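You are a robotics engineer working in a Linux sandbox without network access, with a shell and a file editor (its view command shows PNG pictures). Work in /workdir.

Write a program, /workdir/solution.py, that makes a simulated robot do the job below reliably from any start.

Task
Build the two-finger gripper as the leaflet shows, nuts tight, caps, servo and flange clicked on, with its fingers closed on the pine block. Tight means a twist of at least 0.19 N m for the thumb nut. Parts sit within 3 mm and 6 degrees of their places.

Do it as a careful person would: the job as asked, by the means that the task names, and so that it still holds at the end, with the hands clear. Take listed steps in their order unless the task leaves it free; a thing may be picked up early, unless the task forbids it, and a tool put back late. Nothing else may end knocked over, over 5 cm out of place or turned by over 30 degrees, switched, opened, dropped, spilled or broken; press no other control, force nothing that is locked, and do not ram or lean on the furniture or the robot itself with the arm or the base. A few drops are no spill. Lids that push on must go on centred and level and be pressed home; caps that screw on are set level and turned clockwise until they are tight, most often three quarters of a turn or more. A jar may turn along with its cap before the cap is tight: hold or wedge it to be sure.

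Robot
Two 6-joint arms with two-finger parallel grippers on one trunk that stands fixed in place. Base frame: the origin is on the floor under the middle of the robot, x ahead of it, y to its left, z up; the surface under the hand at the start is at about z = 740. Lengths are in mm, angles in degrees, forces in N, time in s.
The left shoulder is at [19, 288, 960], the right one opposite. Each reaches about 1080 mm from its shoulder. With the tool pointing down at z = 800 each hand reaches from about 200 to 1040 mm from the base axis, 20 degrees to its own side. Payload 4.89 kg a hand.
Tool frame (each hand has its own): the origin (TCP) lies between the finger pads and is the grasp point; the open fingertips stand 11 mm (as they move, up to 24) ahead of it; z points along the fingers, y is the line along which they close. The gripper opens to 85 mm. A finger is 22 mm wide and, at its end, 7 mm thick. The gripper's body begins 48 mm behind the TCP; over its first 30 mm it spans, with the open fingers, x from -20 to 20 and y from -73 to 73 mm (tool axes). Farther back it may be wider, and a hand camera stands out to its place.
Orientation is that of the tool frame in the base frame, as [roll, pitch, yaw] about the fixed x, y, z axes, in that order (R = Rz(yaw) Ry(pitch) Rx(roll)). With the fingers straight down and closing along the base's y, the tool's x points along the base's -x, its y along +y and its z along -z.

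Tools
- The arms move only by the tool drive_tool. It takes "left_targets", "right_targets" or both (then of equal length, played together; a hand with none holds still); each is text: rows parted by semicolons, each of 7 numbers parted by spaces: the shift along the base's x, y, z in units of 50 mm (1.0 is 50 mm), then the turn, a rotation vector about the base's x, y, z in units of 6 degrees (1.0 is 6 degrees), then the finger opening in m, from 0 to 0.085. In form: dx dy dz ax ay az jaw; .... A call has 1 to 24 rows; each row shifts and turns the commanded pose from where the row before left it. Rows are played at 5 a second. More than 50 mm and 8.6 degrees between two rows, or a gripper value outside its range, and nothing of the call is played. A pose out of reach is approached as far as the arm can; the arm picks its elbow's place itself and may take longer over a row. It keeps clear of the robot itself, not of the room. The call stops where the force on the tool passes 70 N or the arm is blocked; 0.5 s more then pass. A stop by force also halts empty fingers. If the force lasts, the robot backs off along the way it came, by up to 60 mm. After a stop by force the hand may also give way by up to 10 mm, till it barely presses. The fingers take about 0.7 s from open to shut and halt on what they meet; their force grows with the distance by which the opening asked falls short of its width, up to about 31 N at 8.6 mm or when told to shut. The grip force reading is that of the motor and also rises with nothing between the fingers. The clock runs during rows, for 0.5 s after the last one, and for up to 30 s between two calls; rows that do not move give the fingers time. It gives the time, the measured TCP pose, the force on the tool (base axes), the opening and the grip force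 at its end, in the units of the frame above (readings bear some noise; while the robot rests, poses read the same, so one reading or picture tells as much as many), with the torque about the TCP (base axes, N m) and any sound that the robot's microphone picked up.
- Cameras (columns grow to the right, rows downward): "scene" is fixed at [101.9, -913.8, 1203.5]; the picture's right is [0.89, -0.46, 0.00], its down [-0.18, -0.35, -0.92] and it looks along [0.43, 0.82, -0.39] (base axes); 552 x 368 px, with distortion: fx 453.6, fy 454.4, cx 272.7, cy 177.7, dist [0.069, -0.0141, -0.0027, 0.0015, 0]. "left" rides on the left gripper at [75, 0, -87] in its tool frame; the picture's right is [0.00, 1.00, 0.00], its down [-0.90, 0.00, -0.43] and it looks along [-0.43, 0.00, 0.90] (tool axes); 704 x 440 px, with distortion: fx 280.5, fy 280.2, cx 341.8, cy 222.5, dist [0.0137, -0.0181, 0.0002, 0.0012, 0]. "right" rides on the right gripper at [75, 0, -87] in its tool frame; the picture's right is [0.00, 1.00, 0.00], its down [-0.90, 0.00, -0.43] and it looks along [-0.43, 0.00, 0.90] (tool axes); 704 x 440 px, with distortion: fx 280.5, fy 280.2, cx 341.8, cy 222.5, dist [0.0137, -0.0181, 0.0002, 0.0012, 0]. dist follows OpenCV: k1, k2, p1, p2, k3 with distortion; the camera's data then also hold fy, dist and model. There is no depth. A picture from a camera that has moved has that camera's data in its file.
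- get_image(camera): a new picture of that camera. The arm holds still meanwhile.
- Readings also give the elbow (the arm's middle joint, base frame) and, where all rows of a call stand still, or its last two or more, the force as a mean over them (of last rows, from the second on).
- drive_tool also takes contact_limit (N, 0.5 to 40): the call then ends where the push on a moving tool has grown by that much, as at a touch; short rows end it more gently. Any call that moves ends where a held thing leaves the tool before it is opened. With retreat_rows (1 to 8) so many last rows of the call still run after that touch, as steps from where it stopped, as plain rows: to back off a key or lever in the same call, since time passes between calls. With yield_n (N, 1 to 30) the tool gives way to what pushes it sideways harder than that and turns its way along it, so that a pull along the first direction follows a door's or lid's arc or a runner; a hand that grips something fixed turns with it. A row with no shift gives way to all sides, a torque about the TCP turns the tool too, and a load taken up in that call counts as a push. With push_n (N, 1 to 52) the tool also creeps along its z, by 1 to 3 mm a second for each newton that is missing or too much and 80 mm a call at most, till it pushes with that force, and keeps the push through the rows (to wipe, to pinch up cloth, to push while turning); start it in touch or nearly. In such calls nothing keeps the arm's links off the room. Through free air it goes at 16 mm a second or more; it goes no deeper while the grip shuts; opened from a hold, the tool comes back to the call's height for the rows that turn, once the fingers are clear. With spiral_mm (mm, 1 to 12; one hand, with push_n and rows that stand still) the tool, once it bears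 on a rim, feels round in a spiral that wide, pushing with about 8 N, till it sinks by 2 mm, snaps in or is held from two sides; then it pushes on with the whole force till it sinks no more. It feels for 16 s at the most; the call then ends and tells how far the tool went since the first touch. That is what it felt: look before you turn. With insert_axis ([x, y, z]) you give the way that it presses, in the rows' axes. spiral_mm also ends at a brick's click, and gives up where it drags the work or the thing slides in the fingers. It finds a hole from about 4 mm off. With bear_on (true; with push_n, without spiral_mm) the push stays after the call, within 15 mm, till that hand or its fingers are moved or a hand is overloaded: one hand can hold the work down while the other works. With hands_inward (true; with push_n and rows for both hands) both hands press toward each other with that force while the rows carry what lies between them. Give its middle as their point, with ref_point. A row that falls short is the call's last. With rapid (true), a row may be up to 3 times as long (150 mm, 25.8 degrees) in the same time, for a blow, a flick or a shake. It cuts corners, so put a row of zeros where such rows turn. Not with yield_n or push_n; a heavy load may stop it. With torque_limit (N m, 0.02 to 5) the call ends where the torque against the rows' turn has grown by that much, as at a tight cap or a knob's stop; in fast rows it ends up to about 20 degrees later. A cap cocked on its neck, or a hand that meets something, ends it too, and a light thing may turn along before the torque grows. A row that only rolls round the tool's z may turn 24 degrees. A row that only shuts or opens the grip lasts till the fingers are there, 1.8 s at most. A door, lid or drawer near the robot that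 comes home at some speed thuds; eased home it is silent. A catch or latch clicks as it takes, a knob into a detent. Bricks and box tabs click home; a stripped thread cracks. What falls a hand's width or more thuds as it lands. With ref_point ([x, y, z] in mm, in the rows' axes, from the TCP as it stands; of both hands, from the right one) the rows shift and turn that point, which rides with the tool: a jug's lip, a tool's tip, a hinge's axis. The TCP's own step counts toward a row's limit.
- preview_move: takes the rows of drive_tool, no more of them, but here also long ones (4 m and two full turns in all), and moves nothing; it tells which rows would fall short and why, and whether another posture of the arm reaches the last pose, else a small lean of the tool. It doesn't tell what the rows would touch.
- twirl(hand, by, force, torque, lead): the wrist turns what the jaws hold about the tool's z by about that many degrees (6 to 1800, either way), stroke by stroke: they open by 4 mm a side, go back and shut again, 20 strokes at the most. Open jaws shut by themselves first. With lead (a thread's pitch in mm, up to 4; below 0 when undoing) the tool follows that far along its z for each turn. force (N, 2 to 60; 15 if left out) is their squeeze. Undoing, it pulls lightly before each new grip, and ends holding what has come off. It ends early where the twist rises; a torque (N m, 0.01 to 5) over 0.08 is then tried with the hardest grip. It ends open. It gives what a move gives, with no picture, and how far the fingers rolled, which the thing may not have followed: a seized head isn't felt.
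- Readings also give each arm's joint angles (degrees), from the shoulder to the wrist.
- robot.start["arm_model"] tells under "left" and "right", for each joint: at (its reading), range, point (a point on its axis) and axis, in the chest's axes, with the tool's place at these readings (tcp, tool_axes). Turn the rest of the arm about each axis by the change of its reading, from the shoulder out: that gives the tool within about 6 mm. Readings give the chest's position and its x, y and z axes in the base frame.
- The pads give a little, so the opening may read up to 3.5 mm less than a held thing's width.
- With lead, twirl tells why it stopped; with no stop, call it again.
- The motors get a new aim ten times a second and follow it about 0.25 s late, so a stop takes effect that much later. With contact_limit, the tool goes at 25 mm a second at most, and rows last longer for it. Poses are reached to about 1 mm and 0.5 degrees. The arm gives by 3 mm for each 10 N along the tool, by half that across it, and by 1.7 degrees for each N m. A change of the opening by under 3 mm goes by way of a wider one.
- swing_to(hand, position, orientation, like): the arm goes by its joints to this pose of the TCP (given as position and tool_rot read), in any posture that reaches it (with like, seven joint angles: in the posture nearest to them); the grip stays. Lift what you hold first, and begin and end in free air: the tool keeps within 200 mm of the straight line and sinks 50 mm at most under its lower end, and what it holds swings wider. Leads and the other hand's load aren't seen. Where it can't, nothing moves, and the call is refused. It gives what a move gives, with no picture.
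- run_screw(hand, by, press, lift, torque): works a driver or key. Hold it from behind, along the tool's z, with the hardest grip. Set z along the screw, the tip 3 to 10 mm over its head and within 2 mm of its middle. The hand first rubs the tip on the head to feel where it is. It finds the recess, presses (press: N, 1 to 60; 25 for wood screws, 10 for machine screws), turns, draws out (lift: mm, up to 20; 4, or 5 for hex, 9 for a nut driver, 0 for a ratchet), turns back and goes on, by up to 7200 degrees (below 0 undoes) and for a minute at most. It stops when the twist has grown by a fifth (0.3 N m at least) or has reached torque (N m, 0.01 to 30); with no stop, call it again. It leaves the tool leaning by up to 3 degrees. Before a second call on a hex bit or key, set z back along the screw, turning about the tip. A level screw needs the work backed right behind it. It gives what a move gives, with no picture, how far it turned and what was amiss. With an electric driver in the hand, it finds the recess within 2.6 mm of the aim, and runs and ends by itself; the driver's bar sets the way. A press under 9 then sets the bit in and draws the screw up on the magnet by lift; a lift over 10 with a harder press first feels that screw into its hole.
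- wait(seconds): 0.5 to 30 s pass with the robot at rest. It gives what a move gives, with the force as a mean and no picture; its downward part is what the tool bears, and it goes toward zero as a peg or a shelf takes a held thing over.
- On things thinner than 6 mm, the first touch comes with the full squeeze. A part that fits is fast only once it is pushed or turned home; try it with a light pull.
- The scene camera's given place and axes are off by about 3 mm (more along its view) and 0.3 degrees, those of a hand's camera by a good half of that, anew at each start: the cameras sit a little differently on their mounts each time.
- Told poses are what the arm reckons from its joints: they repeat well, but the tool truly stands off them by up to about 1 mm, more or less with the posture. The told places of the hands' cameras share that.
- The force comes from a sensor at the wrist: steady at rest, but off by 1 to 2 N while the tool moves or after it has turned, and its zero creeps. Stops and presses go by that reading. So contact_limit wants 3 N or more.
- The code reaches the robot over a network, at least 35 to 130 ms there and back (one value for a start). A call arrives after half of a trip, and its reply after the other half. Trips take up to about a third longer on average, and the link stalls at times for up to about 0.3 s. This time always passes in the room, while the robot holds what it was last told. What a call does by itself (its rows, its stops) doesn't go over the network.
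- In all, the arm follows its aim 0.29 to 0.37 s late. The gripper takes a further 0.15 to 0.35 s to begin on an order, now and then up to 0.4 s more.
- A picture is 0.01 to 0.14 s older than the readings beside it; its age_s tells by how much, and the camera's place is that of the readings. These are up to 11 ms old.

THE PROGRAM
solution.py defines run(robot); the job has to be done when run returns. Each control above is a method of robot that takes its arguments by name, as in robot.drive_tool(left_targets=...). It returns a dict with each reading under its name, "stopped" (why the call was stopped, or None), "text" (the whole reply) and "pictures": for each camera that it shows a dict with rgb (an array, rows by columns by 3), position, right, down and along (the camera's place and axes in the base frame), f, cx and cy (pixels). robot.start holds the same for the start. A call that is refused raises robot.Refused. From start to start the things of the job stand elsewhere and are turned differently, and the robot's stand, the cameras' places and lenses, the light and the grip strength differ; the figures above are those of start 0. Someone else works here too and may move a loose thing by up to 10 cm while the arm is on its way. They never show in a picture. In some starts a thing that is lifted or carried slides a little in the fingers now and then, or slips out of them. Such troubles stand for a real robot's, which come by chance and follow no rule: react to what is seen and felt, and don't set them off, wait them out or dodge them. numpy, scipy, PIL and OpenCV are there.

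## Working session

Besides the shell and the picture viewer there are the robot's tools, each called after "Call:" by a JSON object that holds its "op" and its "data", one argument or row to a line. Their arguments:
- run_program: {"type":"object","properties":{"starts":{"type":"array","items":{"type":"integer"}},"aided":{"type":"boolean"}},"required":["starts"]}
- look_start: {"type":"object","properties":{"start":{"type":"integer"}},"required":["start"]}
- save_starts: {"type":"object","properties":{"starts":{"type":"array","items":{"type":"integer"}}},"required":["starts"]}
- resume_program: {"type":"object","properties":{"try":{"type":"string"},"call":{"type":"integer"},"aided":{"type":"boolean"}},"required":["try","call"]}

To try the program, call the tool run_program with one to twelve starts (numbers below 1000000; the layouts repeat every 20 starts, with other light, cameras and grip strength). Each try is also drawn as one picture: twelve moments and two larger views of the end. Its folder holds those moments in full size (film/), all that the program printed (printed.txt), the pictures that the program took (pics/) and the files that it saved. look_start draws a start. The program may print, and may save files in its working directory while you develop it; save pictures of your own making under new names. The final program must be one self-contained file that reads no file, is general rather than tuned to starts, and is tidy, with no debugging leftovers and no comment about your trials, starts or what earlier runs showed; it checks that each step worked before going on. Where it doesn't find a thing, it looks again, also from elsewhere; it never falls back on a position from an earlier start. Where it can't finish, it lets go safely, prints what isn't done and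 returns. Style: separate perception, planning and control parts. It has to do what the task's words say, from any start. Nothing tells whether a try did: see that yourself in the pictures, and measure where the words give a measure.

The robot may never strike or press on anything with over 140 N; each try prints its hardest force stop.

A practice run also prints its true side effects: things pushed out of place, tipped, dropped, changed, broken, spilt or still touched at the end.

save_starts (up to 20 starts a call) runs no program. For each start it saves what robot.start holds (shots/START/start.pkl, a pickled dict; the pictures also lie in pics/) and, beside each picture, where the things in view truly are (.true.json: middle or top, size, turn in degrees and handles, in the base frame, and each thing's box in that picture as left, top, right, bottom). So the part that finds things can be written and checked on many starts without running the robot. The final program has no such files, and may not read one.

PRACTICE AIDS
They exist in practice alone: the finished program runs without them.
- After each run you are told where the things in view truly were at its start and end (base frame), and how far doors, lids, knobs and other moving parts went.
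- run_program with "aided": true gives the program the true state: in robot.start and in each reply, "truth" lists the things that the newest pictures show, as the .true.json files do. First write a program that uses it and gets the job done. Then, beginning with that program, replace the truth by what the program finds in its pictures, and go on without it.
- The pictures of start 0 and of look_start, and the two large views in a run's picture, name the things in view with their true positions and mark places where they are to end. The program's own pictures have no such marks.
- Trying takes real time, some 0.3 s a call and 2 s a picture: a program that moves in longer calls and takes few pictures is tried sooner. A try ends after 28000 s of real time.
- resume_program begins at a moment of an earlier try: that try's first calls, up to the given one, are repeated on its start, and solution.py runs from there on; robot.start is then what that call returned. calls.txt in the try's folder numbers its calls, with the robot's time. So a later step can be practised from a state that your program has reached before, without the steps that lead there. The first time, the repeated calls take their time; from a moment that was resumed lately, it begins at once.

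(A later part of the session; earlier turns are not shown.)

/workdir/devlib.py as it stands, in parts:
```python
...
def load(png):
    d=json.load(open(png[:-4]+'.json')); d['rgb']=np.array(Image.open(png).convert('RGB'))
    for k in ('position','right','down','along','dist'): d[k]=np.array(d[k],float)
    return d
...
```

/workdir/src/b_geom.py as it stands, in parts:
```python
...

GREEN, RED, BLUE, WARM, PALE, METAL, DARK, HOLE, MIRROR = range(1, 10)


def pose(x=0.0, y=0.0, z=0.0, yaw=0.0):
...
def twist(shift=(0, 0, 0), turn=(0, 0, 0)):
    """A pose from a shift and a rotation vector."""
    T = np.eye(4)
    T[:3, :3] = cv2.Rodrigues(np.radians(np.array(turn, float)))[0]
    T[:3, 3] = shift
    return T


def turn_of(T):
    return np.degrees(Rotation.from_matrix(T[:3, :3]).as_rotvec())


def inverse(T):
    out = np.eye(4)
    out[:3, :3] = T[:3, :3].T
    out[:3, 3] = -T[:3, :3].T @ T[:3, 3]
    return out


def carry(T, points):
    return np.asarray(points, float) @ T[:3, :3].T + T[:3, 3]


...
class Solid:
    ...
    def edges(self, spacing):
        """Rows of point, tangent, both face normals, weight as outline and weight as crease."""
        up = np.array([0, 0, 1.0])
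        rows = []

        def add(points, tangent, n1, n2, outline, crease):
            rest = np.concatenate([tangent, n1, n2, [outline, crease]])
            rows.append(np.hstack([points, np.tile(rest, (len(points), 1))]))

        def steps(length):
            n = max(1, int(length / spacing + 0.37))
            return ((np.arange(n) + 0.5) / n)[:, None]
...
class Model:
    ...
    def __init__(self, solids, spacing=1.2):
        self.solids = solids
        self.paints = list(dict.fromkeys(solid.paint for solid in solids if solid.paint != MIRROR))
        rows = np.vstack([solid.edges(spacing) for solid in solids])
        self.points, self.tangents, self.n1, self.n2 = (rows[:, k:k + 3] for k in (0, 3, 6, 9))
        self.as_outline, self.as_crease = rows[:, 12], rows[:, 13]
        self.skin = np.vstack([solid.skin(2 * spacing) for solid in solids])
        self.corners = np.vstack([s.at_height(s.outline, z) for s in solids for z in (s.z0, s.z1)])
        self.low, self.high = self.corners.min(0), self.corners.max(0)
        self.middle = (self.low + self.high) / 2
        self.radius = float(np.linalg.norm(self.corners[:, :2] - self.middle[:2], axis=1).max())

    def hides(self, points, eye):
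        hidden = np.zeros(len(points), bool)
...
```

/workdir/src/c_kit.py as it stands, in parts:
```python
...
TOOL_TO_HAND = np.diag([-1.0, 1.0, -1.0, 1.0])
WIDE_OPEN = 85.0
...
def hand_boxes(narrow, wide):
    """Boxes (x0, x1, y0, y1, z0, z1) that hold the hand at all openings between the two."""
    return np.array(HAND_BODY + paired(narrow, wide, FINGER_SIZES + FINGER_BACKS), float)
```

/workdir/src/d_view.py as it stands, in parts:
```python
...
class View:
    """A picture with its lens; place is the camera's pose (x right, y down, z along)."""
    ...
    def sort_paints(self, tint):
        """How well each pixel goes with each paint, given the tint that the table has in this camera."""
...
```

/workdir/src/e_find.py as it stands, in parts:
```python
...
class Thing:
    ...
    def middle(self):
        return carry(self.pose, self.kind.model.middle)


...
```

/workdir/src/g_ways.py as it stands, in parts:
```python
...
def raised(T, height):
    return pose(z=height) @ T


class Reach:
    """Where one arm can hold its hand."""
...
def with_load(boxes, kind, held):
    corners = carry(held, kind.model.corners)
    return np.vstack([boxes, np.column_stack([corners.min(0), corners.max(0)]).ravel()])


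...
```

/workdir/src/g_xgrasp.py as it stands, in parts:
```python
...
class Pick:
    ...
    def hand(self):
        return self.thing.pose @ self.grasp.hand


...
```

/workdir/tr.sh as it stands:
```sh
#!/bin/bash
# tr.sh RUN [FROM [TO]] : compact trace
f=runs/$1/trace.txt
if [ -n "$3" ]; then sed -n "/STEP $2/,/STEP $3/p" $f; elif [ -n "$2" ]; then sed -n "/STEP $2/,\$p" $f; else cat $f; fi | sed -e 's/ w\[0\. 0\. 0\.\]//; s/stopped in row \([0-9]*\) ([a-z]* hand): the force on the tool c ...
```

```bash
cd /workdir && W=170 ./tr.sh 012_start2 "red gear link" "blue gear link"; W=170 ./tr.sh 012_start2 "flange" "servo"; W=170 ./tr.sh 012_start2 "blue pad" | head -70
```

```text
STEP red gear link call 47 real 166 cpu 15
 pick right [ 457.34 -535.08 753.07] yaw 65 cost 3.5 gap 6 pinch [35. 0. 1.5] 0
 48 t109.5 r n17 d[-129.69 -527.62 -3.78] w[ 0. 0. -92.65] j85.0 -> [ 464.9 -519.7 820.7] y65.0 F [0.1, 1.1, 0.8] o 85.0 0.0 
 49 LOOK 16 ['look', 'approach']
 pick right [ 457.66 -535.17 753.07] yaw 65 cost 2.0 gap 6 pinch [35. 0. 1.5] 0
 50 t112.1 r n5 d[ 0.39 -0.11 -20. ] w[ 0. 0. -0.25] j28.0 -> [ 465.7 -519.4 800.8] y64.5 F [0.0, 0.2, 0.8] o 27.7 0.1 
 51 t113.1 r n1 d[-0.66 -0.51 0. ] w[-0.07 0.03 0.01] j28.0 -> [ 464.7 -519.7 800.9] y64.5 F [0.4, 0.6, 0.5] o 27.7 0.1 
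 settled [ 0.17 -0.34 -35.87] [-0.09 0.04 0.01]
 52 t115.5 r n8 d[ 0. 0. -35.87] j28.0 {'cl': 5.0} -> [ 465. -519.9 764.5] y64.5 F [-0.5, 0.2, 0.3] o 27.7 0.0 
 53 t117.5 r n3 d[0. 0. 0.] j4.0 -> [ 464.9 -519.9 764.5] y64.5 F [-0.6, -0.1, 0.3] o 15.8 36.0 
 54 t118.6 r n2 d[ 0. 0. 20.] j4.0 -> [ 465.1 -519.9 784.8] y64.5 F [0.2, 0.0, -0.9] o 15.8 36.0 
 55 LOOK 17 ['look', 'fetch']
 held [ 0.32 -0.03 -0.07 0. -0.22 -0.15] 0.80
 56 t124.4 r n24 d[ 50.51 295.77 35.95] w[ -0. 0.02 -120.06] j4.0 -> [ 515.4 -224.4 820.8] y-55.3 F [1.0, 2.0, -0.1] o 15.8 36.4 
 57 t128.4 r n16 d[ 32.14 188.22 -7.24] w[ 0.01 0. -76.4 ] j4.0 -> [547.2 -37.6 813.8] y-131.7 F [1.2, 3.9, 0.7] o 15.8 36.0 
 58 t129.8 r n3 d[ 0. 0. -14.] j4.0 {'cl': 5.0} -> [547.5 -37.2 799.1] y-131.7 F [-0.1, -0.4, -0.3] o 15.8 35.9 
 59 LOOK 18 ['look', 'line_up']
 held [ 0.05 0.02 -0.22 0. 0.06 0.1 ] 0.73
 bed [-0.19 0.08 0.01 -0.05 0.05 0.03] 0.82
 goal [546.74 -36.38 781.1 ] -132.00 tilt 0.02
 60 t130.9 r n1 d[-0.12 0.18 -2.77] w[-0.09 0.09 -0.07] j4.0 -> [547.7 -37.2 796.7] y-131.7 F [-0.5, -0.1, -0.4] o 15.8 36.0 
 61 t131.9 r n1 d[-0.76 0.65 0. ] w[-0.28 -0.06 -0.24] j4.0 -> [547.4 -36.6 796.8] y-132.2 F [0.0, -0.5, -0.6] o 15.8 35.7 
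 62 t132.9 r n1 d[-0.39 0.13 0. ] w[0.08 0.1 0.12] j4.0 -> [546.3 -36.8 796.3] y-132.2 F [-0.1, -0.2, -0.7] o 15.8 35.7 
 63 t133.9 r n1 d[0.27 0.25 0. ] w[0.08 0.1 0.12] j4.0 -> [546.7 -35.6 796.5] y-132.2 F [0.2, -0.5, -0.9] o 15.8 36.3 
 64 t134.9 r n1 d[ 0.03 -0.47 0. ] w[0.12 0.06 0.12] j4.0 -> [546.9 -36.9 796.7] y-131.8 F [0.1, 0.2, -1.0] o 15.8 35.8 
 65 t135.9 r n1 d[-0.09 0.31 0. ] w[-0.07 -0.25 -0.12] j4.0 -> [546.8 -36.6 797. ] y-131.8 F [-0.1, 0.3, -1.0] o 15.8 35.9 
 settled [ -0.06 0.22 -15.9 ] [ 0.07 0.09 -0.2 ]
 66 t136.9 r n1 d[ 0. 0. -3.9] j4.0 {'cl': 5.0} -> [546.8 -36.3 792.6] y-131.8 F [-0.1, -0.1, -0.4] o 15.8 35.5 
 settled [ -0.06 -0.08 -11.5 ] [-0. 0.02 -0.2 ]
 67 t139.4 r n8 d[ 0. 0. -16.] j4.0 {'cl': 7} -> [547. -36.5 780.7] y-131.8 F [-0.2, -0.3, 1.7] o 15.8 35.5 STOP r8 
 68 t140.8 r n1 d[0. 0. 0.] j22.0 -> [547. -36.5 780.7] y-131.8 F [-0.3, -0.7, 0.3] o 22.0 0.0 
 69 t142.2 r n3 d[ 0. 0. 43.5] j22.0 -> [546.4 -36.6 823.9] y-131.8 F [0.0, -0.2, -0.7] o 22.0 0.1 
 70 t144.8 r n5 d[ 0.96 -0.88 11.8 ] w[0.07 0.05 0.01] j85.0 -> [547.9 -37.2 835.6] y-131.8 F [0.0, -0.3, -0.5] o 85.3 0.0 
 71 LOOK 19 ['look', 'mount']
 bed [-0.05 -0.14 -0.07 -0.04 0.07 0.03] 0.83
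 mounted red gear link [ -0.16 -24.06 16.3 ] -41.89 was [ 0. -24. 16.3] -42.00 0.73
STEP blue gear link call 71 real 238 cpu 16
STEP flange call 242 real 749 cpu 21
 pick right [ 718.64 -258.39 764.82] yaw -81 cost 9.1 gap 6 pinch [ 2.5 0. 13. ] 180
 243 t556.5 r n20 d[ 123.18 -181.52 -28.34] w[ -0.11 -0.22 -95.9 ] j85.0 -> [ 716.7 -249.8 828.3] y-80.9 F [0.5, 2.9, 0.0] o 85.3 0.0 
 244 LOOK 49 ['look', 'approach']
 pick right [ 718.57 -260.14 764.82] yaw -80 cost 5.5 gap 6 pinch [2.5 0. 6. ] 180
 245 t559.2 r n5 d[-0.15 -1.76 -8. ] w[0. 0. 0.58] j56.0 -> [ 716.6 -251.6 820. ] y-80.4 F [1.0, 2.7, 0.2] o 56.5 0.1 
 246 t560.2 r n1 d[ 0.46 -0.21 0. ] w[ 0.17 -0.05 0.02] j56.0 -> [ 717.2 -251.3 819.8] y-80.4 F [1.3, 2.3, -0.1] o 56.5 0.1 
 settled [ -0.03 -0.56 -52.52] [-0.43 0.13 0.02]
 247 t563.2 r n11 d[ 0. 0. -52.52] j56.0 {'cl': 5.0} -> [ 717.6 -251.2 767.1] y-80.4 F [-0.1, 0.1, 0.7] o 56.5 0.0 
 248 t565.0 r n3 d[0. 0. 0.] j32.0 -> [ 717.5 -251.2 767. ] y-80.4 F [-0.5, -0.2, 0.7] o 43.9 35.4 
 249 t566.1 r n2 d[ 0. 0. 20.] j32.0 -> [ 717.1 -251.5 786.6] y-80.4 F [-0.4, 0.0, -1.7] o 43.9 35.6 
 250 LOOK 50 ['look', 'fetch']
 held [-0.24 0.02 0.28 -0.01 -0.13 0.03] 0.63
 251 t572.0 r n24 d[-95.82 275.86 45.4 ] w[ -0. 0.17 132.41] j32.0 -> [620.6 23.7 832.6] y52.0 F [-1.4, -2.9, -1.3] o 43.9 35.6 
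 252 t574.4 r n8 d[-27.38 78.82 -14.84] w[-0.06 0.01 37.83] j32.0 -> [593. 102.2 817.6] y89.7 F [-2.1, -2.9, -0.7] o 43.9 35.2 
 253 t575.8 r n3 d[ 0. 0. -14.] j32.0 {'cl': 5.0} -> [593.2 102.2 803.4] y89.7 F [0.1, -0.5, -1.3] o 43.9 35.9 
 254 LOOK 51 ['look', 'line_up']
 held [-0.24 0.05 0.2 -0. 0.04 -0.02] 0.61
 bed [ 0.4 -0.06 0.09 -0. 0. 0.03] 0.86
 goal [594.88 102.77 782.91] 89.93 tilt 0.39
 255 t576.9 r n1 d[ 0.46 0.16 -3.11] w[0.04 0. 0.05] j32.0 -> [592.9 102. 800.9] y89.7 F [-0.1, -0.6, -1.7] o 43.9 35.6 
 256 t577.9 r n1 d[1.59 0.61 0. ] w[0.17 0.01 0.19] j32.0 -> [594.8 103.2 800.2] y90.2 F [0.2, -0.4, -1.8] o 43.9 36.1 
 257 t578.9 r n1 d[ 0.05 -0.26 0. ] w[-0.12 -0.11 -0.16] j32.0 -> [595.3 102.3 800.9] y90.2 F [0.4, 0.1, -1.9] o 43.9 35.2 
 258 t579.9 r n1 d[-0.25 0.28 0. ] w[-0.12 -0.11 -0.16] j32.0 -> [594.9 103.1 800.5] y89.7 F [0.1, -0.5, -2.1] o 43.9 36.3 
 259 t580.8 r n1 d[-0.01 -0.2 0. ] w[0.18 0.01 0.14] j32.0 -> [594.9 103.1 800.5] y89.7 F [0.4, -0.7, -1.8] o 43.9 35.4 
 260 t581.8 r n1 d[-0.01 -0.2 0. ] w[0.12 0.01 0.14] j32.0 -> [595.1 102.2 801.2] y90.1 F [0.4, -0.5, -2.0] o 43.9 35.9 
 261 t582.8 r n1 d[-0.13 0.34 0. ] w[-0.12 0.07 -0.1 ] j32.0 -> [595.1 102.4 801. ] y90.1 F [0.1, -0.5, -2.0] o 43.9 35.5 
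 settled [ -0.22 0.37 -18.09] [-0.19 0.11 -0.17]
 262 t583.8 r n1 d[ 0. 0. -1.79] j32.0 {'cl': 5.0} -> [595.2 102.3 798.5] y90.1 F [0.3, 0.0, -0.8] o 43.9 35.9 
 263 t584.7 r n1 d[-0.25 0.37 0. ] w[-0.15 0.09 -0.14] j32.0 -> [594.6 103.3 799. ] y90.1 F [0.2, 0.4, -0.9] o 43.9 35.7 
 264 t585.7 r n1 d[ 0.17 -0.32 0. ] w[-0.12 0.07 -0.1 ] j32.0 -> [594.7 103.3 798.5] y89.6 F [0.4, 0.0, -0.9] o 43.9 35.9 
 265 t586.7 r n1 d[ 0.11 -0.32 0. ] w[ 0.06 -0.17 0.2 ] j32.0 -> [595.2 102.1 799.3] y90.1 F [-0.3, 0.4, -1.2] o 43.9 35.7 
 266 t587.7 r n1 d[-0.19 0.4 0. ] w[-0.06 0.07 -0.1 ] j32.0 -> [594.5 103.2 798.7] y90.1 F [-0.2, 0.3, -0.7] o 43.9 36.2 
 267 t588.7 r n1 d[ 0.23 -0.26 0. ] w[-0.06 0.07 -0.1 ] j32.0 -> [595.1 102.5 798.5] y89.6 F [-0.4, 0.4, -0.6] o 43.9 35.7 
 268 t589.6 r n1 d[-0.13 0.16 0. ] w[ 0.3 -0.05 0.2 ] j32.0 -> [594.8 103.2 799.1] y90.2 F [-0.1, 0.3, -0.6] o 43.9 35.6 
 settled [ 0.08 -0.43 -16.19] [-0.09 -0.29 -0.27]
 269 t591.4 r n11 d[ 0. 0. -20.3] j32.0 {'cl': 7} -> [594.7 102.5 795. ] y90.2 F [-0.2, -0.9, 0.5] o 43.9 35.6 STOP r6 
 270 t597.0 r n24 d[ 0. 0. -23.12] j32.0 {'cl': 30} -> [594.5 103. 779.5] y90.2 F [-4.0, -3.2, 17.5] o 43.9 36.5 heard: snap
 271 t598.0 r n1 d[ 0. 0. -0.96] j32.0 {'cl': 30} -> [594.5 103. 779.5] y90.2 F [-3.8, -3.9, 18.9] o 43.9 35.6 
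 272 t600.0 r n1 d[0. 0. 0.] j50.0 -> [594.4 103. 779.5] y90.2 F [-0.1, 0.0, 0.2] o 50.4 0.0 
 273 t601.6 r n4 d[ 0. 0. 67.] j50.0 -> [594.8 103.4 837.2] y90.2 F [-0.2, 0.1, -1.2] o 50.4 0.0 
 274 t603.4 r n5 d[ 0.08 -0.63 0.71] w[-0.19 -0.19 -0.27] j85.0 -> [595.4 102.6 838.1] y89.7 F [0.4, 0.1, -0.3] o 85.3 0.0 
 275 LOOK 52 ['look', 'mount']
 bed [ 0.24 -0.24 0.02 -0. 0.01 0.02] 0.85
 mounted flange [-115.99 0.07 16.3 ] 0.05 was [-116.1 0. 16.3] 0.00 0.64
STEP servo call 275 real 825 cpu 22
STEP blue pad call 489 real 1197 cpu 26
 pick right [394.61 -95.4 750.82] yaw 155 cost 2.0 gap 6 pinch [0. 0. 6.] 0
 490 t934.6 r n16 d[-153.91 55.53 -36.59] w[-0.32 -0.19 64.78] j85.0 -> [394.9 -95.8 825. ] y154.8 F [0.0, -1.0, -0.7] o 85.3 0.1 
 491 LOOK 85 ['look', 'approach']
 pick right [394.37 -95.52 750.82] yaw 155 cost 1.0 gap 6 pinch [0. 0. 6.] 0
 492 t937.1 r n5 d[ -0.24 -0.12 -25. ] w[ 0. 0. -0.3] j31.8 -> [395.2 -95.6 799.5] y154.8 F [0.0, -1.4, -0.4] o 32.0 0.2 
 493 t938.1 r n1 d[-0.66 0.07 0. ] w[ 0. -0.18 0.06] j31.8 -> [394.3 -96.4 799.9] y154.8 F [0.1, -1.0, -0.1] o 32.0 0.0 
 494 t939.1 r n1 d[0.04 0.53 0. ] w[ 0. -0.13 0.04] j31.8 -> [394.7 -95.1 799.7] y154.8 F [0.0, -0.9, 0.2] o 32.0 0.0 
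 settled [ -0.33 -0.42 -30.27] [ 0.01 -0.22 0.07]
 495 t941.3 r n7 d[ 0. 0. -30.27] j31.8 {'cl': 5.0} -> [394.5 -95.2 770. ] y154.8 F [0.3, 0.1, -0.2] o 32.0 0.1 
 496 t943.2 r n3 d[0. 0. 0.] j7.8 -> [394.5 -95.3 769.9] y154.8 F [0.2, 0.2, -0.3] o 20.2 35.4 
 497 t944.4 r n2 d[ 0. 0. 20.] j7.8 -> [394.5 -95.2 789.8] y154.8 F [-0.1, -0.1, -1.5] o 20.2 36.0 
 498 LOOK 86 ['look', 'fetch']
 held [ 0.29 -0.02 -0.07 0.02 0.33 0.09] 0.63
 499 t948.4 r n15 d[246.14 -56.75 61.1 ] w[ 0.59 0.51 -65.51] j7.8 -> [ 640.7 -152.5 851.1] y89.1 F [0.2, 0.7, -0.9] o 20.2 36.4 
 500 t949.7 r n3 d[ 0. 0. -14.] j7.8 {'cl': 5.0} -> [ 640.8 -152.6 836.6] y89.1 F [0.1, -1.1, 0.4] o 20.2 35.6 
 501 LOOK 87 ['look', 'line_up']
 held [ 0.07 -0.03 -0.05 0.02 0.09 -0.04] 0.71
 bed [ 0.21 0.28 0.05 -0.04 0.03 0.03] 0.91
 mounted blue finger [41.4 60.73 26.3 ] -0.12 was [41.98 60.43 26.3 ] -0.36 0.57
 goal [ 640.82 -150.93 806.36] 89.78 tilt 0.58
 502 t950.9 r n1 d[ 0.93 0.74 -2.9 ] w[0.05 0.01 0.32] j7.8 -> [ 641.1 -151.6 833.9] y89.6 F [0.3, -0.1, 0.1] o 20.2 36.0 
 503 t951.9 r n1 d[-0.22 0.54 0. ] w[-0.18 -0.24 0.14] j7.8 -> [ 641.1 -151.6 833.8] y89.6 F [0.3, -0.2, -0.2] o 20.2 35.2 
 504 t952.9 r n1 d[-0.17 0.4 0. ] w[-0.13 -0.18 0.11] j7.8 -> [ 640.5 -150.6 833.6] y89.6 F [0.5, -0.2, -0.1] o 20.2 35.6 
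 505 t953.9 r n1 d[ 0.19 -0.2 0. ] w[-0.01 0.18 0.11] j7.8 -> [ 641.3 -150.3 834. ] y90.1 F [-0.2, -0.2, 0.0] o 20.2 36.2 
 506 t954.8 r n1 d[-0.29 -0.38 0. ] w[ 0.11 -0. -0.19] j7.8 -> [ 641.2 -151.4 833.9] y90.0 F [-0.2, -0.3, -0.3] o 20.2 35.7 
 507 t955.8 r n1 d[-0.23 0.28 0. ] w[ 0.05 0.06 -0.13] j7.8 -> [ 641.2 -151.2 833.7] y89.5 F [-0.1, -0.3, 0.0] o 20.2 36.3 
 508 t956.8 r n1 d[-0.23 0.16 0. ] w[0.11 0.06 0.17] j7.8 -> [ 640.7 -150.8 833.7] y89.8 F [0.7, -0.4, -0.2] o 20.2 35.3 
 settled [ 0.12 -0.13 -27.34] [-0.22 -0.11 -0.02]
 509 t957.8 r n1 d[ 0. 0. -3.34] j7.8 {'cl': 5.0} -> [ 640.7 -150.8 830.4] y89.8 F [-0.6, 0.2, -0.1] o 20.2 36.2 
 settled [ 0.12 -0.13 -24.04] [-0.12 -0.11 -0.02]
 510 t961.5 r n14 d[ 0. 0. -28.] j7.8 {'cl': 7} -> [ 640.8 -150.7 806.1] y89.8 F [0.3, -0.5, 1.2] o 20.2 35.9 STOP r14 
 511 t962.9 r n1 d[0. 0. 0.] j25.8 -> [ 640.8 -150.7 806.1] y89.8 F [0.4, -0.6, 0.2] o 25.6 0.1 
 512 t964.1 r n2 d[ 0. 0. 39.] j25.8 -> [ 640.6 -150.5 844.9] y89.8 F [-0.5, -0.2, -0.3] o 25.6 0.0 
 513 t966.5 r n5 d[ 0.93 -0.81 16.34] w[ 0.07 0.15 -0.2 ] j85.0 -> [ 641.1 -151.5 861.6] y89.8 F [-0.1, 0.1, -0.6] o 85.3 0.2 
 514 LOOK 88 ['look', 'mount']
 bed [ 0.15 0.29 0.05 -0.07 0.03 0.02] 0.89
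 mounted blue pad [140.03 46.54 36.3 ] 179.78 was [139.97 46.63 36.3 ] 179.88 0.78
STEP pine block call 514 real 1231 cpu 27
 pick right [ 611.35 -481.33 785.32] yaw 10 cost 2.3 gap 6 pinch [ 0. 0. 62.] 0
 515 t970.7 r n16 d[ -29.48 -330.4 15.01] w[ -0.4 0.35 -79.71] j85.0 -> [ 611.4 -481.7 877. ] y10.1 F [1.1, 1.5, -0.2] o 85.3 0.2 
 516 LOOK 89 ['look', 'approach']
 pick right [ 611.72 -480.99 785.32] yaw 10 cost 1.0 gap 6 pinch [ 0. 0. 62.] 0
 517 t973.0 r n5 d[ 0.37 0.35 -16. ] w[ 0. 0. -0.03] j67.0 -> [ 612.2 -481.3 860.4] y9.6 F [0.6, 1.7, 0.1] o 67.3 0.1 
 settled [ -0.48 0.31 -39.03] [-0.18 0.48 0.44]
 518 t975.4 r n8 d[ 0. 0. -39.03] j67.0 {'cl': 5.0} -> [ 611.7 -481.2 821.7] y9.6 F [-0.5, -0.4, 0.1] o 67.3 0.1 
 519 t977.3 r n3 d[0. 0. 0.] j43.0 -> [ 611.7 -481.3 821.9] y9.6 F [-0.2, -0.9, 0.5] o 55.1 35.5 
 520 t978.5 r n2 d[ 0. 0. 20.] j43.0 -> [ 611.5 -481.3 841.5] y9.6 F [-0.3, 0.0, -3.1] o 55.1 35.4 
 521 LOOK 90 ['look', 'fetch']
 held [ 0.96 -0.09 -0.61 -0.07 0.45 0.28] 0.75
 522 t982.6 r n16 d[-17.81 304.84 29.86] w[ 0.71 -0.51 79.6 ] j43.0 -> [ 594.3 -176.5 871.3] y89.3 F [-0.2, -1.7, -2.1] o 55.1 35.1 
 523 t984.0 r n3 d[ 0. 0. -14.] j43.0 {'cl': 5.0} -> [ 594.2 -176.2 857.4] y89.3 F [-0.4, 0.1, -3.6] o 55.1 35.5 
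 524 LOOK 91 ['look', 'line_up']
 held [ 0.38 0.07 -0.02 -0.02 0.41 0.12] 0.73
 bed [ 0.19 0.22 -0.09 -0.01 0.01 0.03] 0.82
 goal [ 594.19 -176.41 832.41] 89.54 tilt 1.36
 525 t985.3 r n1 d[ 0.28 -0.27 -3.08] w[ 0.4 0.03 -0.1 ] j43.0 -> [ 594.7 -177.2 854.1] y89.3 F [-0.1, -0.3, -3.2] o 55.1 36.0 
 526 t986.3 r n1 d[-0.41 0.63 0. ] w[-0.28 -0.07 0.19] j43.0 -> [ 594.3 -176.1 854.3] y89.3 F [-0.2, 0.2, -3.4] o 55.1 35.3 
 527 t987.2 r n1 d[-0.07 -0.18 0. ] w[-0.21 -0.05 0.14] j43.0 -> [ 594.3 -176. 854.5] y89.8 F [0.0, -0.8, -3.4] o 55.1 36.4 
 528 t988.2 r n1 d[-0.07 -0.24 0. ] w[ 0.21 -0.18 -0.16] j43.0 -> [ 594. -176.6 854.1] y89.8 F [-0.5, -0.3, -3.3] o 55.1 35.2 
 settled [ 0.19 0.19 -21.69] [ 0.15 0.11 -0.26]
 529 t989.2 r n1 d[ 0. 0. -2.99] j43.0 {'cl': 5.0} -> [ 593.6 -176.3 851.2] y89.8 F [0.1, 0.0, -1.5] o 55.1 35.9 
 530 t990.1 r n1 d[ 0.47 -0.09 0. ] w[ 0.12 0.09 -0.2 ] j43.0 -> [ 594.2 -176.2 850.9] y89.3 F [0.1, 0.4, -1.7] o 55.1 36.3 
 settled [ -0.01 -0.21 -18.49] [0.15 0.11 0.24]
 531 t993.8 r n12 d[ 0. 0. -22.7] j43.0 {'cl': 7} -> [ 594.3 -175.9 831.9] y89.3 F [0.5, -0.2, -2.7] o 55.1 35.7 STOP r12 
 532 t995.6 r n1 d[0. 0. 0.] j61.0 -> [ 594.8 -176.7 832.1] y89.3 F [-0.1, -0.6, -0.4] o 61.2 0.1 
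 533 t997.6 r n6 d[ 0. 0. 108.] j61.0 -> [ 595. -177. 939.8] y89.3 F [-0.2, 0.2, -1.1] o 61.2 0.1 
 534 t1000.0 r n6 d[ 0.07 -0.12 -52.41] w[0.16 0.21 0.03] j85.0 -> [ 594.6 -176.8 887.8] y89.3 F [-0.2, 0.1, -0.5] o 85.3 0.1 
 535 LOOK 92 ['look', 'mount']
 bed [ 0.15 -0.28 -0.09 -0.03 0.02 0.01] 0.82
```

```bash
cd /workdir && W=260 ./tr.sh 012_start1 | tail -22; W=260 ./tr.sh 011_start0 | tail -14; ls runs/012_start1 runs/012_start1/film; cat runs/013_start2/printed.txt | cut -c1-900
```

```text
 43 LOOK 13 ['gauge', 'prepare']
 44 t92.5 r n14 d[ -0.01 -90. 0. ] w[ 0. 0. 77.83] j85.0 -> [594. -67.2 824.9] y66.3 F [-0.1, 0.8, 0.1] o 84.8 0.0 
 45 LOOK 14 ['gauge', 'prepare']
 46 t96.5 r n16 d[ 0.01 80. 0. ] w[ 0. 0. 91.42] j85.0 -> [594.2 13.2 824.7] y157.9 F [-0.3, -1.1, 0.5] o 84.8 0.0 
 47 LOOK 15 ['gauge', 'prepare']
CAL [-1.7 0.76 2.04 0.01 -0. -0.05] [594.8 -9.81 738.92 -0. -0. -90.02] 0.82
STEP red gear link call 47 real 169 cpu 19
 pick right [ 426.07 -309.3 753.17] yaw 67 cost 3.5 gap 6 pinch [35. 0. 1.5] 0
 48 t109.0 r n17 d[-160.85 -306.33 -3.79] w[ 0. 0. -91.25] j85.0 -> [ 432.5 -293. 820.6] y66.7 F [0.0, 0.9, 0.3] o 84.8 0.0 
 49 LOOK 16 ['look', 'approach']
 pick right [ 426.05 -309.03 753.17] yaw 66 cost 2.0 gap 6 pinch [35. 0. 1.5] 0
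 50 t111.8 r n5 d[ 0.07 0.22 -20. ] w[ 0. 0. -0.34] j28.0 -> [ 432.3 -292.9 801. ] y66.2 F [-0.3, 0.8, 0.1] o 27.6 0.0 
 51 t112.7 r n1 d[ 0.41 -0.64 0. ] w[-0.22 0.1 -0. ] j28.0 -> [ 433.5 -293.5 801.1] y66.2 F [-0.1, 1.3, 0.1] o 27.6 0.0 
 52 t113.7 r n1 d[-0.41 -0.12 0. ] w[ 0.11 -0.05 -0. ] j28.0 -> [ 433.3 -293.4 801. ] y66.2 F [-0.5, 1.0, 0.0] o 27.6 0.1 
 settled [ -0.49 -0.3 -35.87] [ 0.14 -0.17 -0. ]
 53 t116.0 r n8 d[ 0. 0. -35.87] j28.0 {'cl': 5.0} -> [ 432.8 -293.8 765.1] y66.2 F [0.2, -0.4, 0.4] o 27.6 0.1 
 54 t117.8 r n3 d[0. 0. 0.] j4.0 -> [ 432.8 -293.7 765. ] y66.2 F [0.3, -0.6, 0.5] o 16.0 43.3 
 55 t118.9 r n2 d[ 0. 0. 20.] j4.0 -> [ 432.5 -293.6 785. ] y66.2 F [0.0, 0.0, -0.6] o 16.0 43.3 
 56 LOOK 17 ['look', 'fetch']
 held [ 0.17 0.02 0.21 0.01 0.18 -0.05] 0.82
 57 t123.3 r n24 d[100.95 227.78 27.95] w[ -0.11 -0.27 -174.39] j4.0 -> [ 500.7 -142.2 810.6] y-50.0 F [0.0, 3.3, -1.3] o 3.6 0.0 STOP stopped in row 19 (right hand): the held thing left the tool; the commanded pose is now the measured one
TROUBLE 57 the right hand didn't get where it was sent
 186 t316.3 l n14 d[ 165.4 -201.14 -222.75] w[ 0. 0. -17.41] j85.0 -> [626.7 416.4 816.8] y26.5 F [1.0, 2.9, 1.6] o 85.1 0.0 
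 187 LOOK 4 ['look', 'approach']
 pick left [626.35 419.25 746.52] yaw 26 cost 4.7 gap 6 pinch [-12. 0. 1.5] 180
 188 t318.6 l n5 d[ 0.95 0.4 -25. ] w[ 0. 0. -0.33] j66.0 -> [627.8 417.2 791.8] y26.0 F [1.2, 2.8, 1.8] o 66.4 0.1 
 189 t319.4 l n1 d[-0.39 1.53 0. ] w[-0.14 0.11 0.19] j66.0 -> [627. 418.3 791.7] y26.0 F [1.3, 3.0, 2.0] o 66.4 0.0 
 190 t320.3 l n1 d[0.18 0.49 0. ] w[-0.11 0.08 0.14] j66.0 -> [627.7 419.3 792.1] y26.5 F [1.4, 2.5, 1.8] o 66.4 0.1 
 settled [ -0.39 -0.19 -30.43] [-0.18 0.13 -0.26]
 191 t322.4 l n7 d[ 0. 0. -30.43] j66.0 {'cl': 5.0} -> [627.8 419.2 762. ] y26.5 F [0.1, 0.4, 0.4] o 66.4 0.0 
 192 t324.1 l n3 d[0. 0. 0.] j42.0 -> [627.8 419.2 762.1] y26.5 F [0.0, 0.1, 0.2] o 54.1 31.1 
 193 t325.1 l n2 d[ 0. 0. 20.] j42.0 -> [627.6 419.5 781.5] y26.5 F [0.1, 0.2, -1.3] o 54.1 30.6 
 194 LOOK 5 ['look', 'fetch']
 held [-0.01 0.01 0.02 -0.02 -0.03 -0.2 ] 0.66
 195 t328.6 l n13 d[-131.35 -318.85 46.45] w[ 0.45 -0.1 63.65] j42.0 -> [495.9 99.1 828. ] y90.0 F [1.0, 3.1, 1.1] o 42.4 0.0 STOP stopped in row 13 (left hand): the held thing left the tool; the commanded pose is now the measured one
TROUBLE 195 the left hand didn't get where it was sent
runs/012_start1:
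calls.txt
film
film.png
pics
printed.txt
solution.py
states.pkl
trace.txt
views.pkl

runs/012_start1/film:
00_0s.png
01_11s.png
02_17s.png
03_35s.png
04_47s.png
05_55s.png
06_70s.png
07_75s.png
08_89s.png
09_109s.png
10_116s.png
11_123s.png
{'stopped': None, 'time_s': 437.5, 'fingers rolled': 1060.0, 'strokes': 7, 'pictures': {}} [594.4, 72.2, 807.0]
{'stopped': None, 'time_s': 503.5, 'fingers rolled': 900.0, 'strokes': 6, 'pictures': {}} [594.6, 72.0, 803.9]
{'stopped': 'the twist at the wrist rose to the torque asked for', 'time_s': 539.3, 'fingers rolled': 200.0, 'strokes': 4, 'pictures': {}} [594.9, 71.7, 803.8]
 0.23]
left_moment: [0.18, 0.18, -0.04]
left_opening: 36.4
left_gripper_force: 0.1
left_joint angles: [20.8, 33.8, 0.0, 99.2, 133.1, 89.5, -18.3]
left_elbow: [279.0, 330.0, 1313.0]
right_position: [459.4, -619.5, 1038.8]
right_tool_rot: [-180.0, 0.2, 136.2]
right_ft_force: [0.8, 2.0, -0.1]
right_mean force: [0.52, 1.88, -0.25]
right_moment: [-0.24, 0.08, 0.0]
right_opening: 85.3
right_gripper_force: 0.1
right_joint angles: [-44.0, -7.3, 0.0, 112.2, 105.2, 90.0, -0.2]
right_elbow: [26.1, -377.9, 1382.1]
chest position: [0.0, -0.0, 960.1]
chest axes: [[1.0, 0.0, 0.0], [0.0, 1.0, 0.0], [0.0, 0.0, 1.0]]
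fingers rolled: 200.0
strokes: 4
stopped: the twist at the wrist rose to the torque asked for
1.4 0.31  | 3.0 0.5  | 4.9 0.68  | 6.6 0.72  | 8.7 0.77  | 10.5 0.72  | 12.8 0.63  | 14.7 0.66  | 16.7 0.65  | 18.7 0.62  | 26.9 0.47  | 35.4 0.3  | 43.4 0.18  | 51.2 0.35  | 58.7 0.64  | 66.8 0.52  | 75.1 0.36  | 83.5 0.2  | 91.7 0.06  | 98.9 0.49  | 106.7 0.44  | 114.8 0.38  | 123.3 0.23  | 131.6 0.09  | calls 245 step  real 611
```

```bash
cd /workdir && cat > src/h_arm.py <<'EOF'
# ======================================================================================
# Control: one arm
# ======================================================================================

class Trouble(Exception):
    """Something didn't work as planned."""


class Slip(Trouble):
    """A part is no longer where it should be; site is a point near which it was lost."""

    def __init__(self, kind, site):
        super().__init__(f"the {kind.name} slipped")
        self.kind, self.site = kind, np.array(site[:3], float)


class Link:
    """The robot, its newest readings and the number of snaps that it has heard."""

    def __init__(self, robot):
        self.robot, self.readings, self.snaps = robot, robot.start, 0

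    def call(self, name, **arguments):
        try:
            reply = getattr(self.robot, name)(**arguments)
        except self.robot.Refused as refusal:
            raise Trouble(f"{name} was refused: {refusal}") from refusal
        if "left_position" in reply:
            self.readings = reply
        self.snaps += any(sound in str(reply.get("heard")) for sound in ("snap", "click"))
        return reply


class Load:
    """A part in the jaws; held is its pose in the hand's frame."""

    def __init__(self, kind, width, held):
        self.kind, self.width, self.held = kind, width, held


def camera_axes(picture):
    u, _, vt = np.linalg.svd(np.column_stack([picture["right"], picture["down"], picture["along"]]))
    return u @ vt


def straight(start, goal, step, turn_step=8.0):
    """Poses in even steps from just after the start to the goal."""
    shift, turn = goal[:3, 3] - start[:3, 3], turn_of(goal @ inverse(start))
    count = max(1, math.ceil(max(np.linalg.norm(shift) / step, np.linalg.norm(turn) / turn_step)))
    poses = [twist(turn=turn * k / count) @ start for k in range(1, count + 1)]
    for k, T in enumerate(poses, 1):
        T[:3, 3] = start[:3, 3] + shift * k / count
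    return poses


class Arm:
    """Moves one hand. aim is the commanded pose; offset takes the arm's readings to the scene's frame."""

    def __init__(self, link, side):
        self.link, self.side = link, side
        start = link.readings
        self.reach = Reach(np.add(start["chest position"], start["arm_model"][side]["point"][0]))
        self.offset = np.zeros(3)
        self.aim, self.jaw = self.pose, min(self.opening, WIDE_OPEN)
        picture = start["pictures"][side]
        self.mount = twist(camera_axes(picture).T @ (picture["position"] - self.pose[:3, 3]))
        self.tint = self.load = None

    @property
    def pose(self):
        T = twist(self.link.readings[self.side + "_position"] + self.offset)
        T[:3, :3] = Rotation.from_euler("xyz", self.link.readings[self.side + "_tool_rot"], degrees=True).as_matrix()
        return T @ TOOL_TO_HAND

    @property
    def opening(self):
        return float(self.link.readings[self.side + "_opening"])

    @property
    def boxes(self):
        """Boxes that hold the hand, with its load, while the jaws go to the opening asked."""
        if self.load:
            return with_load(hand_boxes(self.opening, self.opening), self.load.kind, self.load.held)
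        return hand_boxes(min(self.jaw, self.opening), min(max(self.jaw, self.opening), WIDE_OPEN))

    def look(self):
        picture = self.link.call("get_image", camera=self.side)["pictures"][self.side]
        wrist = twist(self.pose[:3, 3])
        wrist[:3, :3] = camera_axes(picture)
        view = View(picture, wrist @ self.mount, self.pose, self.opening)
        if self.tint is not None:
            view.sort_paints(self.tint)
        return view

    def play(self, poses, **options):
        """Plays one row for each pose; tells whether the hand got to the last one."""
        for first in range(0, len(poses), 24):
            chain = [self.aim] + poses[first:first + 24]
            rows = [[*(b[:3, 3] - a[:3, 3]) / 50, *turn_of(b @ inverse(a)) / 6, self.jaw / 1000]
                    for a, b in zip(chain, chain[1:])]
            text = "; ".join(" ".join(f"{value:.5f}" for value in row) for row in rows)
            stopped = self.link.call("drive_tool", **{self.side + "_targets": text}, **options)["stopped"]
            self.aim = chain[-1]
            if stopped and "contact_limit" in options:
                self.aim = self._got_to(chain)
            elif stopped or "push_n" in options or not (options or self.is_at(self.aim, 4)):
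                self.aim = self.pose
            self._check_load(poses[:first + 24])
            if self.aim is not chain[-1]:
                return False
        return True

    def is_at(self, goal, distance):
        return (np.linalg.norm(goal[:3, 3] - self.pose[:3, 3]) < distance
                and np.linalg.norm(turn_of(goal @ inverse(self.pose))) < 0.6 * distance)

    def _got_to(self, chain):
        """The commanded pose after a touch: on the rows' line, as far along as the hand got."""
        line = [T for a, b in zip(chain, chain[1:]) for T in straight(a, b, 0.2, 0.2)]
        here = self.pose[:3, 3]
        nearest = min([chain[0]] + line, key=lambda T: np.linalg.norm(T[:3, 3] - here))
        return nearest if np.linalg.norm(nearest[:3, 3] - here) < 3 else self.pose

    def _check_load(self, poses):
        """Raises Slip if the jaws are empty; a part is missed a few rows after it has left them."""
        if self.load and self.opening < self.jaw + 2:
            load, self.load = self.load, None
            row = int(np.argmin([np.linalg.norm(T[:3, 3] - self.pose[:3, 3]) for T in poses]))
            raise Slip(load.kind, carry(poses[max(0, row - 3)] @ load.held, load.kind.model.middle))

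    def go(self, goal, step=45.0, **options):
        return self.play(straight(self.aim, goal, step), **options)

    def follow(self, path, goal, step):
        """Goes up to a path, along it and down to the goal."""
        across = [path[0]]
        for T, after in zip(path[1:], path[2:]):
            if len(straight(across[-1], after, step + 3, 8.4)) > 1:
                across += straight(across[-1], T, step + 3, 8.4)
        across += straight(across[-1], path[-1], step + 3, 8.4)
        rise = straight(self.aim, path[0], step) if path[0][2, 3] > self.aim[2, 3] + 3 else []
        return self.play(rise + across + path[-1:] + straight(path[-1], goal, step))

    def feel(self, shift, limit=5.0, step=5.0):
        """Shifts the hand; tells whether it got there without a push of more than the limit."""
        return self.go(twist(shift) @ self.aim, step, contact_limit=limit)

    def lower(self, distance, limit=5.0, step=5.0):
        return self.feel((0, 0, -distance), limit, step)

    def lift(self, distance, step=20.0):
        return self.go(raised(self.aim, distance), step)

    def settle(self, goal, axis, keys, tolerance):
        """Corrects the commanded pose till these points of the hand's frame are on the goal, seen along an axis."""
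        for attempt in range(7):
            misses = carry(goal, keys) - carry(self.pose, keys)
            turn = turn_of(goal @ inverse(self.pose))
            miss = max(np.linalg.norm(np.cross(misses, axis), axis=1).max(), 0.6 * np.linalg.norm(turn))
            if miss < tolerance * (1 + 0.12 * attempt):
                break
            gain, shift = 0.6 if attempt else 0.8, goal[:3, 3] - self.pose[:3, 3]
            aim = twist(turn=gain * turn) @ self.aim
            aim[:3, 3] = self.aim[:3, 3] + gain * (shift - (shift @ axis) * axis)
            self.go(aim)

    def relax(self):
        """Takes the push off whatever the hand bears on."""
        lag = self.pose[:3, 3] - self.aim[:3, 3]
        if np.linalg.norm(lag) > 1.3:
            self.go(twist(lag) @ self.aim, 3)

    def set_jaw(self, opening):
        self.load, self.jaw = None, min(max(opening, 0.0), WIDE_OPEN)
        self.play([self.aim])

    def grip(self, width):
        """Shuts the jaws with their full force; tells whether they hold something that wide."""
        self.jaw = max(0.0, width - 12)
        self.play([self.aim] * 3)
        return max(width - 4.5, 3) < self.opening < width + 2

    def twirl(self, by, torque, lead):
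        """Turns what stands between the jaws, stroke by stroke; tells whether the twist rose to the torque."""
        self.load = None
        stopped = self.link.call("twirl", hand=self.side, by=by, force=15, torque=torque, lead=lead)["stopped"]
        self.aim, self.jaw = self.pose, min(self.opening, WIDE_OPEN)
        return bool(stopped)
EOF
python - <<'EOF'
import re
p='/workdir/src/b_geom.py'; s=open(p).read()
s=s.replace("""        self.radius = float(np.linalg.norm(self.corners[:, :2] - self.middle[:2], axis=1).max())
""","""        self.radius = float(np.linalg.norm(self.corners[:, :2] - self.middle[:2], axis=1).max())
        self.bores = np.array([(*hole.mean(0), 0) for solid in solids for hole in solid.holes] or [(0, 0, 0)])
""")
s=s.replace("GREEN, RED, BLUE, WARM, PALE, METAL, DARK, HOLE, MIRROR = range(1, 10)\n","GREEN, RED, BLUE, WARM, PALE, METAL, DARK, HOLE, MIRROR = range(1, 10)\nUP = np.array([0.0, 0.0, 1.0])\n")
s=s.replace("        up = np.array([0, 0, 1.0])\n        rows = []","        up, rows = UP, []")
open(p,'w').write(s)
EOF
for r in 012_start2 012_start3 012_start4; do grep -h "STEP\|heard\|mounted\|cl\|contact_limit': \(7\|15\|30\)" runs/$r/trace.txt | grep -v "contact_limit': 5" | sed -e 's/ w\[0\. 0\. 0\.\]//; s/stopped in row \([0-9]*\) ([a-z]* hand): the force on the tool changed by as much as was asked; */r\1 /; s/ M \[[^]]*\]//; s/contact_limit/cl/; s/  */ /g' | sed -n '/STEP flange/,/STEP red pad/p' | cut -c1-150 | grep -v "^ mounted" ; done | head -60
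```

```text
STEP flange call 242 real 749 cpu 21
 269 t591.4 r n11 d[ 0. 0. -20.3] j32.0 {'cl': 7} -> [594.7 102.5 795. ] y90.2 F [-0.2, -0.9, 0.5] o 43.9 35.6 STOP r6 
 270 t597.0 r n24 d[ 0. 0. -23.12] j32.0 {'cl': 30} -> [594.5 103. 779.5] y90.2 F [-4.0, -3.2, 17.5] o 43.9 36.5 heard: snap
 271 t598.0 r n1 d[ 0. 0. -0.96] j32.0 {'cl': 30} -> [594.5 103. 779.5] y90.2 F [-3.8, -3.9, 18.9] o 43.9 35.6 
STEP servo call 275 real 825 cpu 22
 300 t636.2 r n7 d[ 0. 0. -12.8] j10.9 {'cl': 7} -> [606.5 15.2 812.3] y89.9 F [-0.5, 0.9, 1.8] o 22.7 36.2 STOP heard: snap | r7 
 301 t639.5 r n13 d[ 0. 0. -12.06] j10.9 {'cl': 30} -> [606.9 15.4 812. ] y89.8 F [-4.8, -2.9, 23.4] o 22.7 35.8 
STEP red finger call 305 real 877 cpu 22
 320 t671.9 r n13 d[ 0. 0. -24.5] j0.0 {'cl': 7} -> [ 548.4 -150.2 803.1] y-89.3 F [0.2, 0.1, 0.8] o 7.9 35.3 STOP r13 
STEP blue finger call 324 real 918 cpu 23
 347 t714.9 l n13 d[ 0. 0. -24.5] j0.0 {'cl': 7} -> [ 640.2 -148.8 802.1] y-90.7 F [-0.5, 0.3, 0.8] o 7.9 35.4 STOP r13 
STEP rear red cap call 351 real 963 cpu 23
 364 t741.6 l n8 d[ 0. 0. -14.5] j4.0 {'cl': 7} -> [533.1 -50.8 802.5] y-44.6 F [-0.3, 0.3, 1.1] o 15.8 36.1 STOP heard: snap | r8 
 365 t744.8 l n12 d[ 0. 0. -11.63] j4.0 {'cl': 30} -> [533.5 -51.3 801.5] y-44.7 F [-3.6, 1.9, 23.5] o 15.8 36.0 
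STEP front red cap call 369 real 998 cpu 24
 389 t781.0 r n8 d[ 0. 0. -14.5] j4.0 {'cl': 7} -> [545.9 -88.4 803.1] y15.2 F [-0.9, 0.3, 0.8] o 15.8 35.4 STOP heard: snap | r8 
 390 t784.2 r n12 d[ 0. 0. -11.95] j4.0 {'cl': 30} -> [546.5 -88.7 801.1] y15.2 F [-4.7, -3.5, 23.4] o 15.8 35.8 
STEP rear blue cap call 394 real 1039 cpu 25
 420 t823.7 r n8 d[ 0. 0. -14.5] j4.0 {'cl': 7} -> [654. -52.2 801.8] y44.6 F [0.5, -0.3, 1.1] o 15.8 35.6 STOP heard: snap | r8 
 421 t826.8 r n12 d[ 0. 0. -11.99] j4.0 {'cl': 30} -> [655.3 -51.4 801. ] y44.6 F [-2.5, -3.8, 23.9] o 15.8 35.6 
STEP front blue cap call 425 real 1089 cpu 25
 451 t869.9 l n8 d[ 0. 0. -14.5] j4.0 {'cl': 7} -> [642.7 -88.7 802.4] y-60.5 F [0.0, 0.3, 1.6] o 15.5 35.8 STOP heard: snap | r8 
 452 t873.1 l n12 d[ 0. 0. -11.77] j4.0 {'cl': 30} -> [643. -89. 801.5] y-60.6 F [-5.3, 4.4, 23.3] o 15.5 35.5 
STEP red pad call 456 real 1145 cpu 26
```

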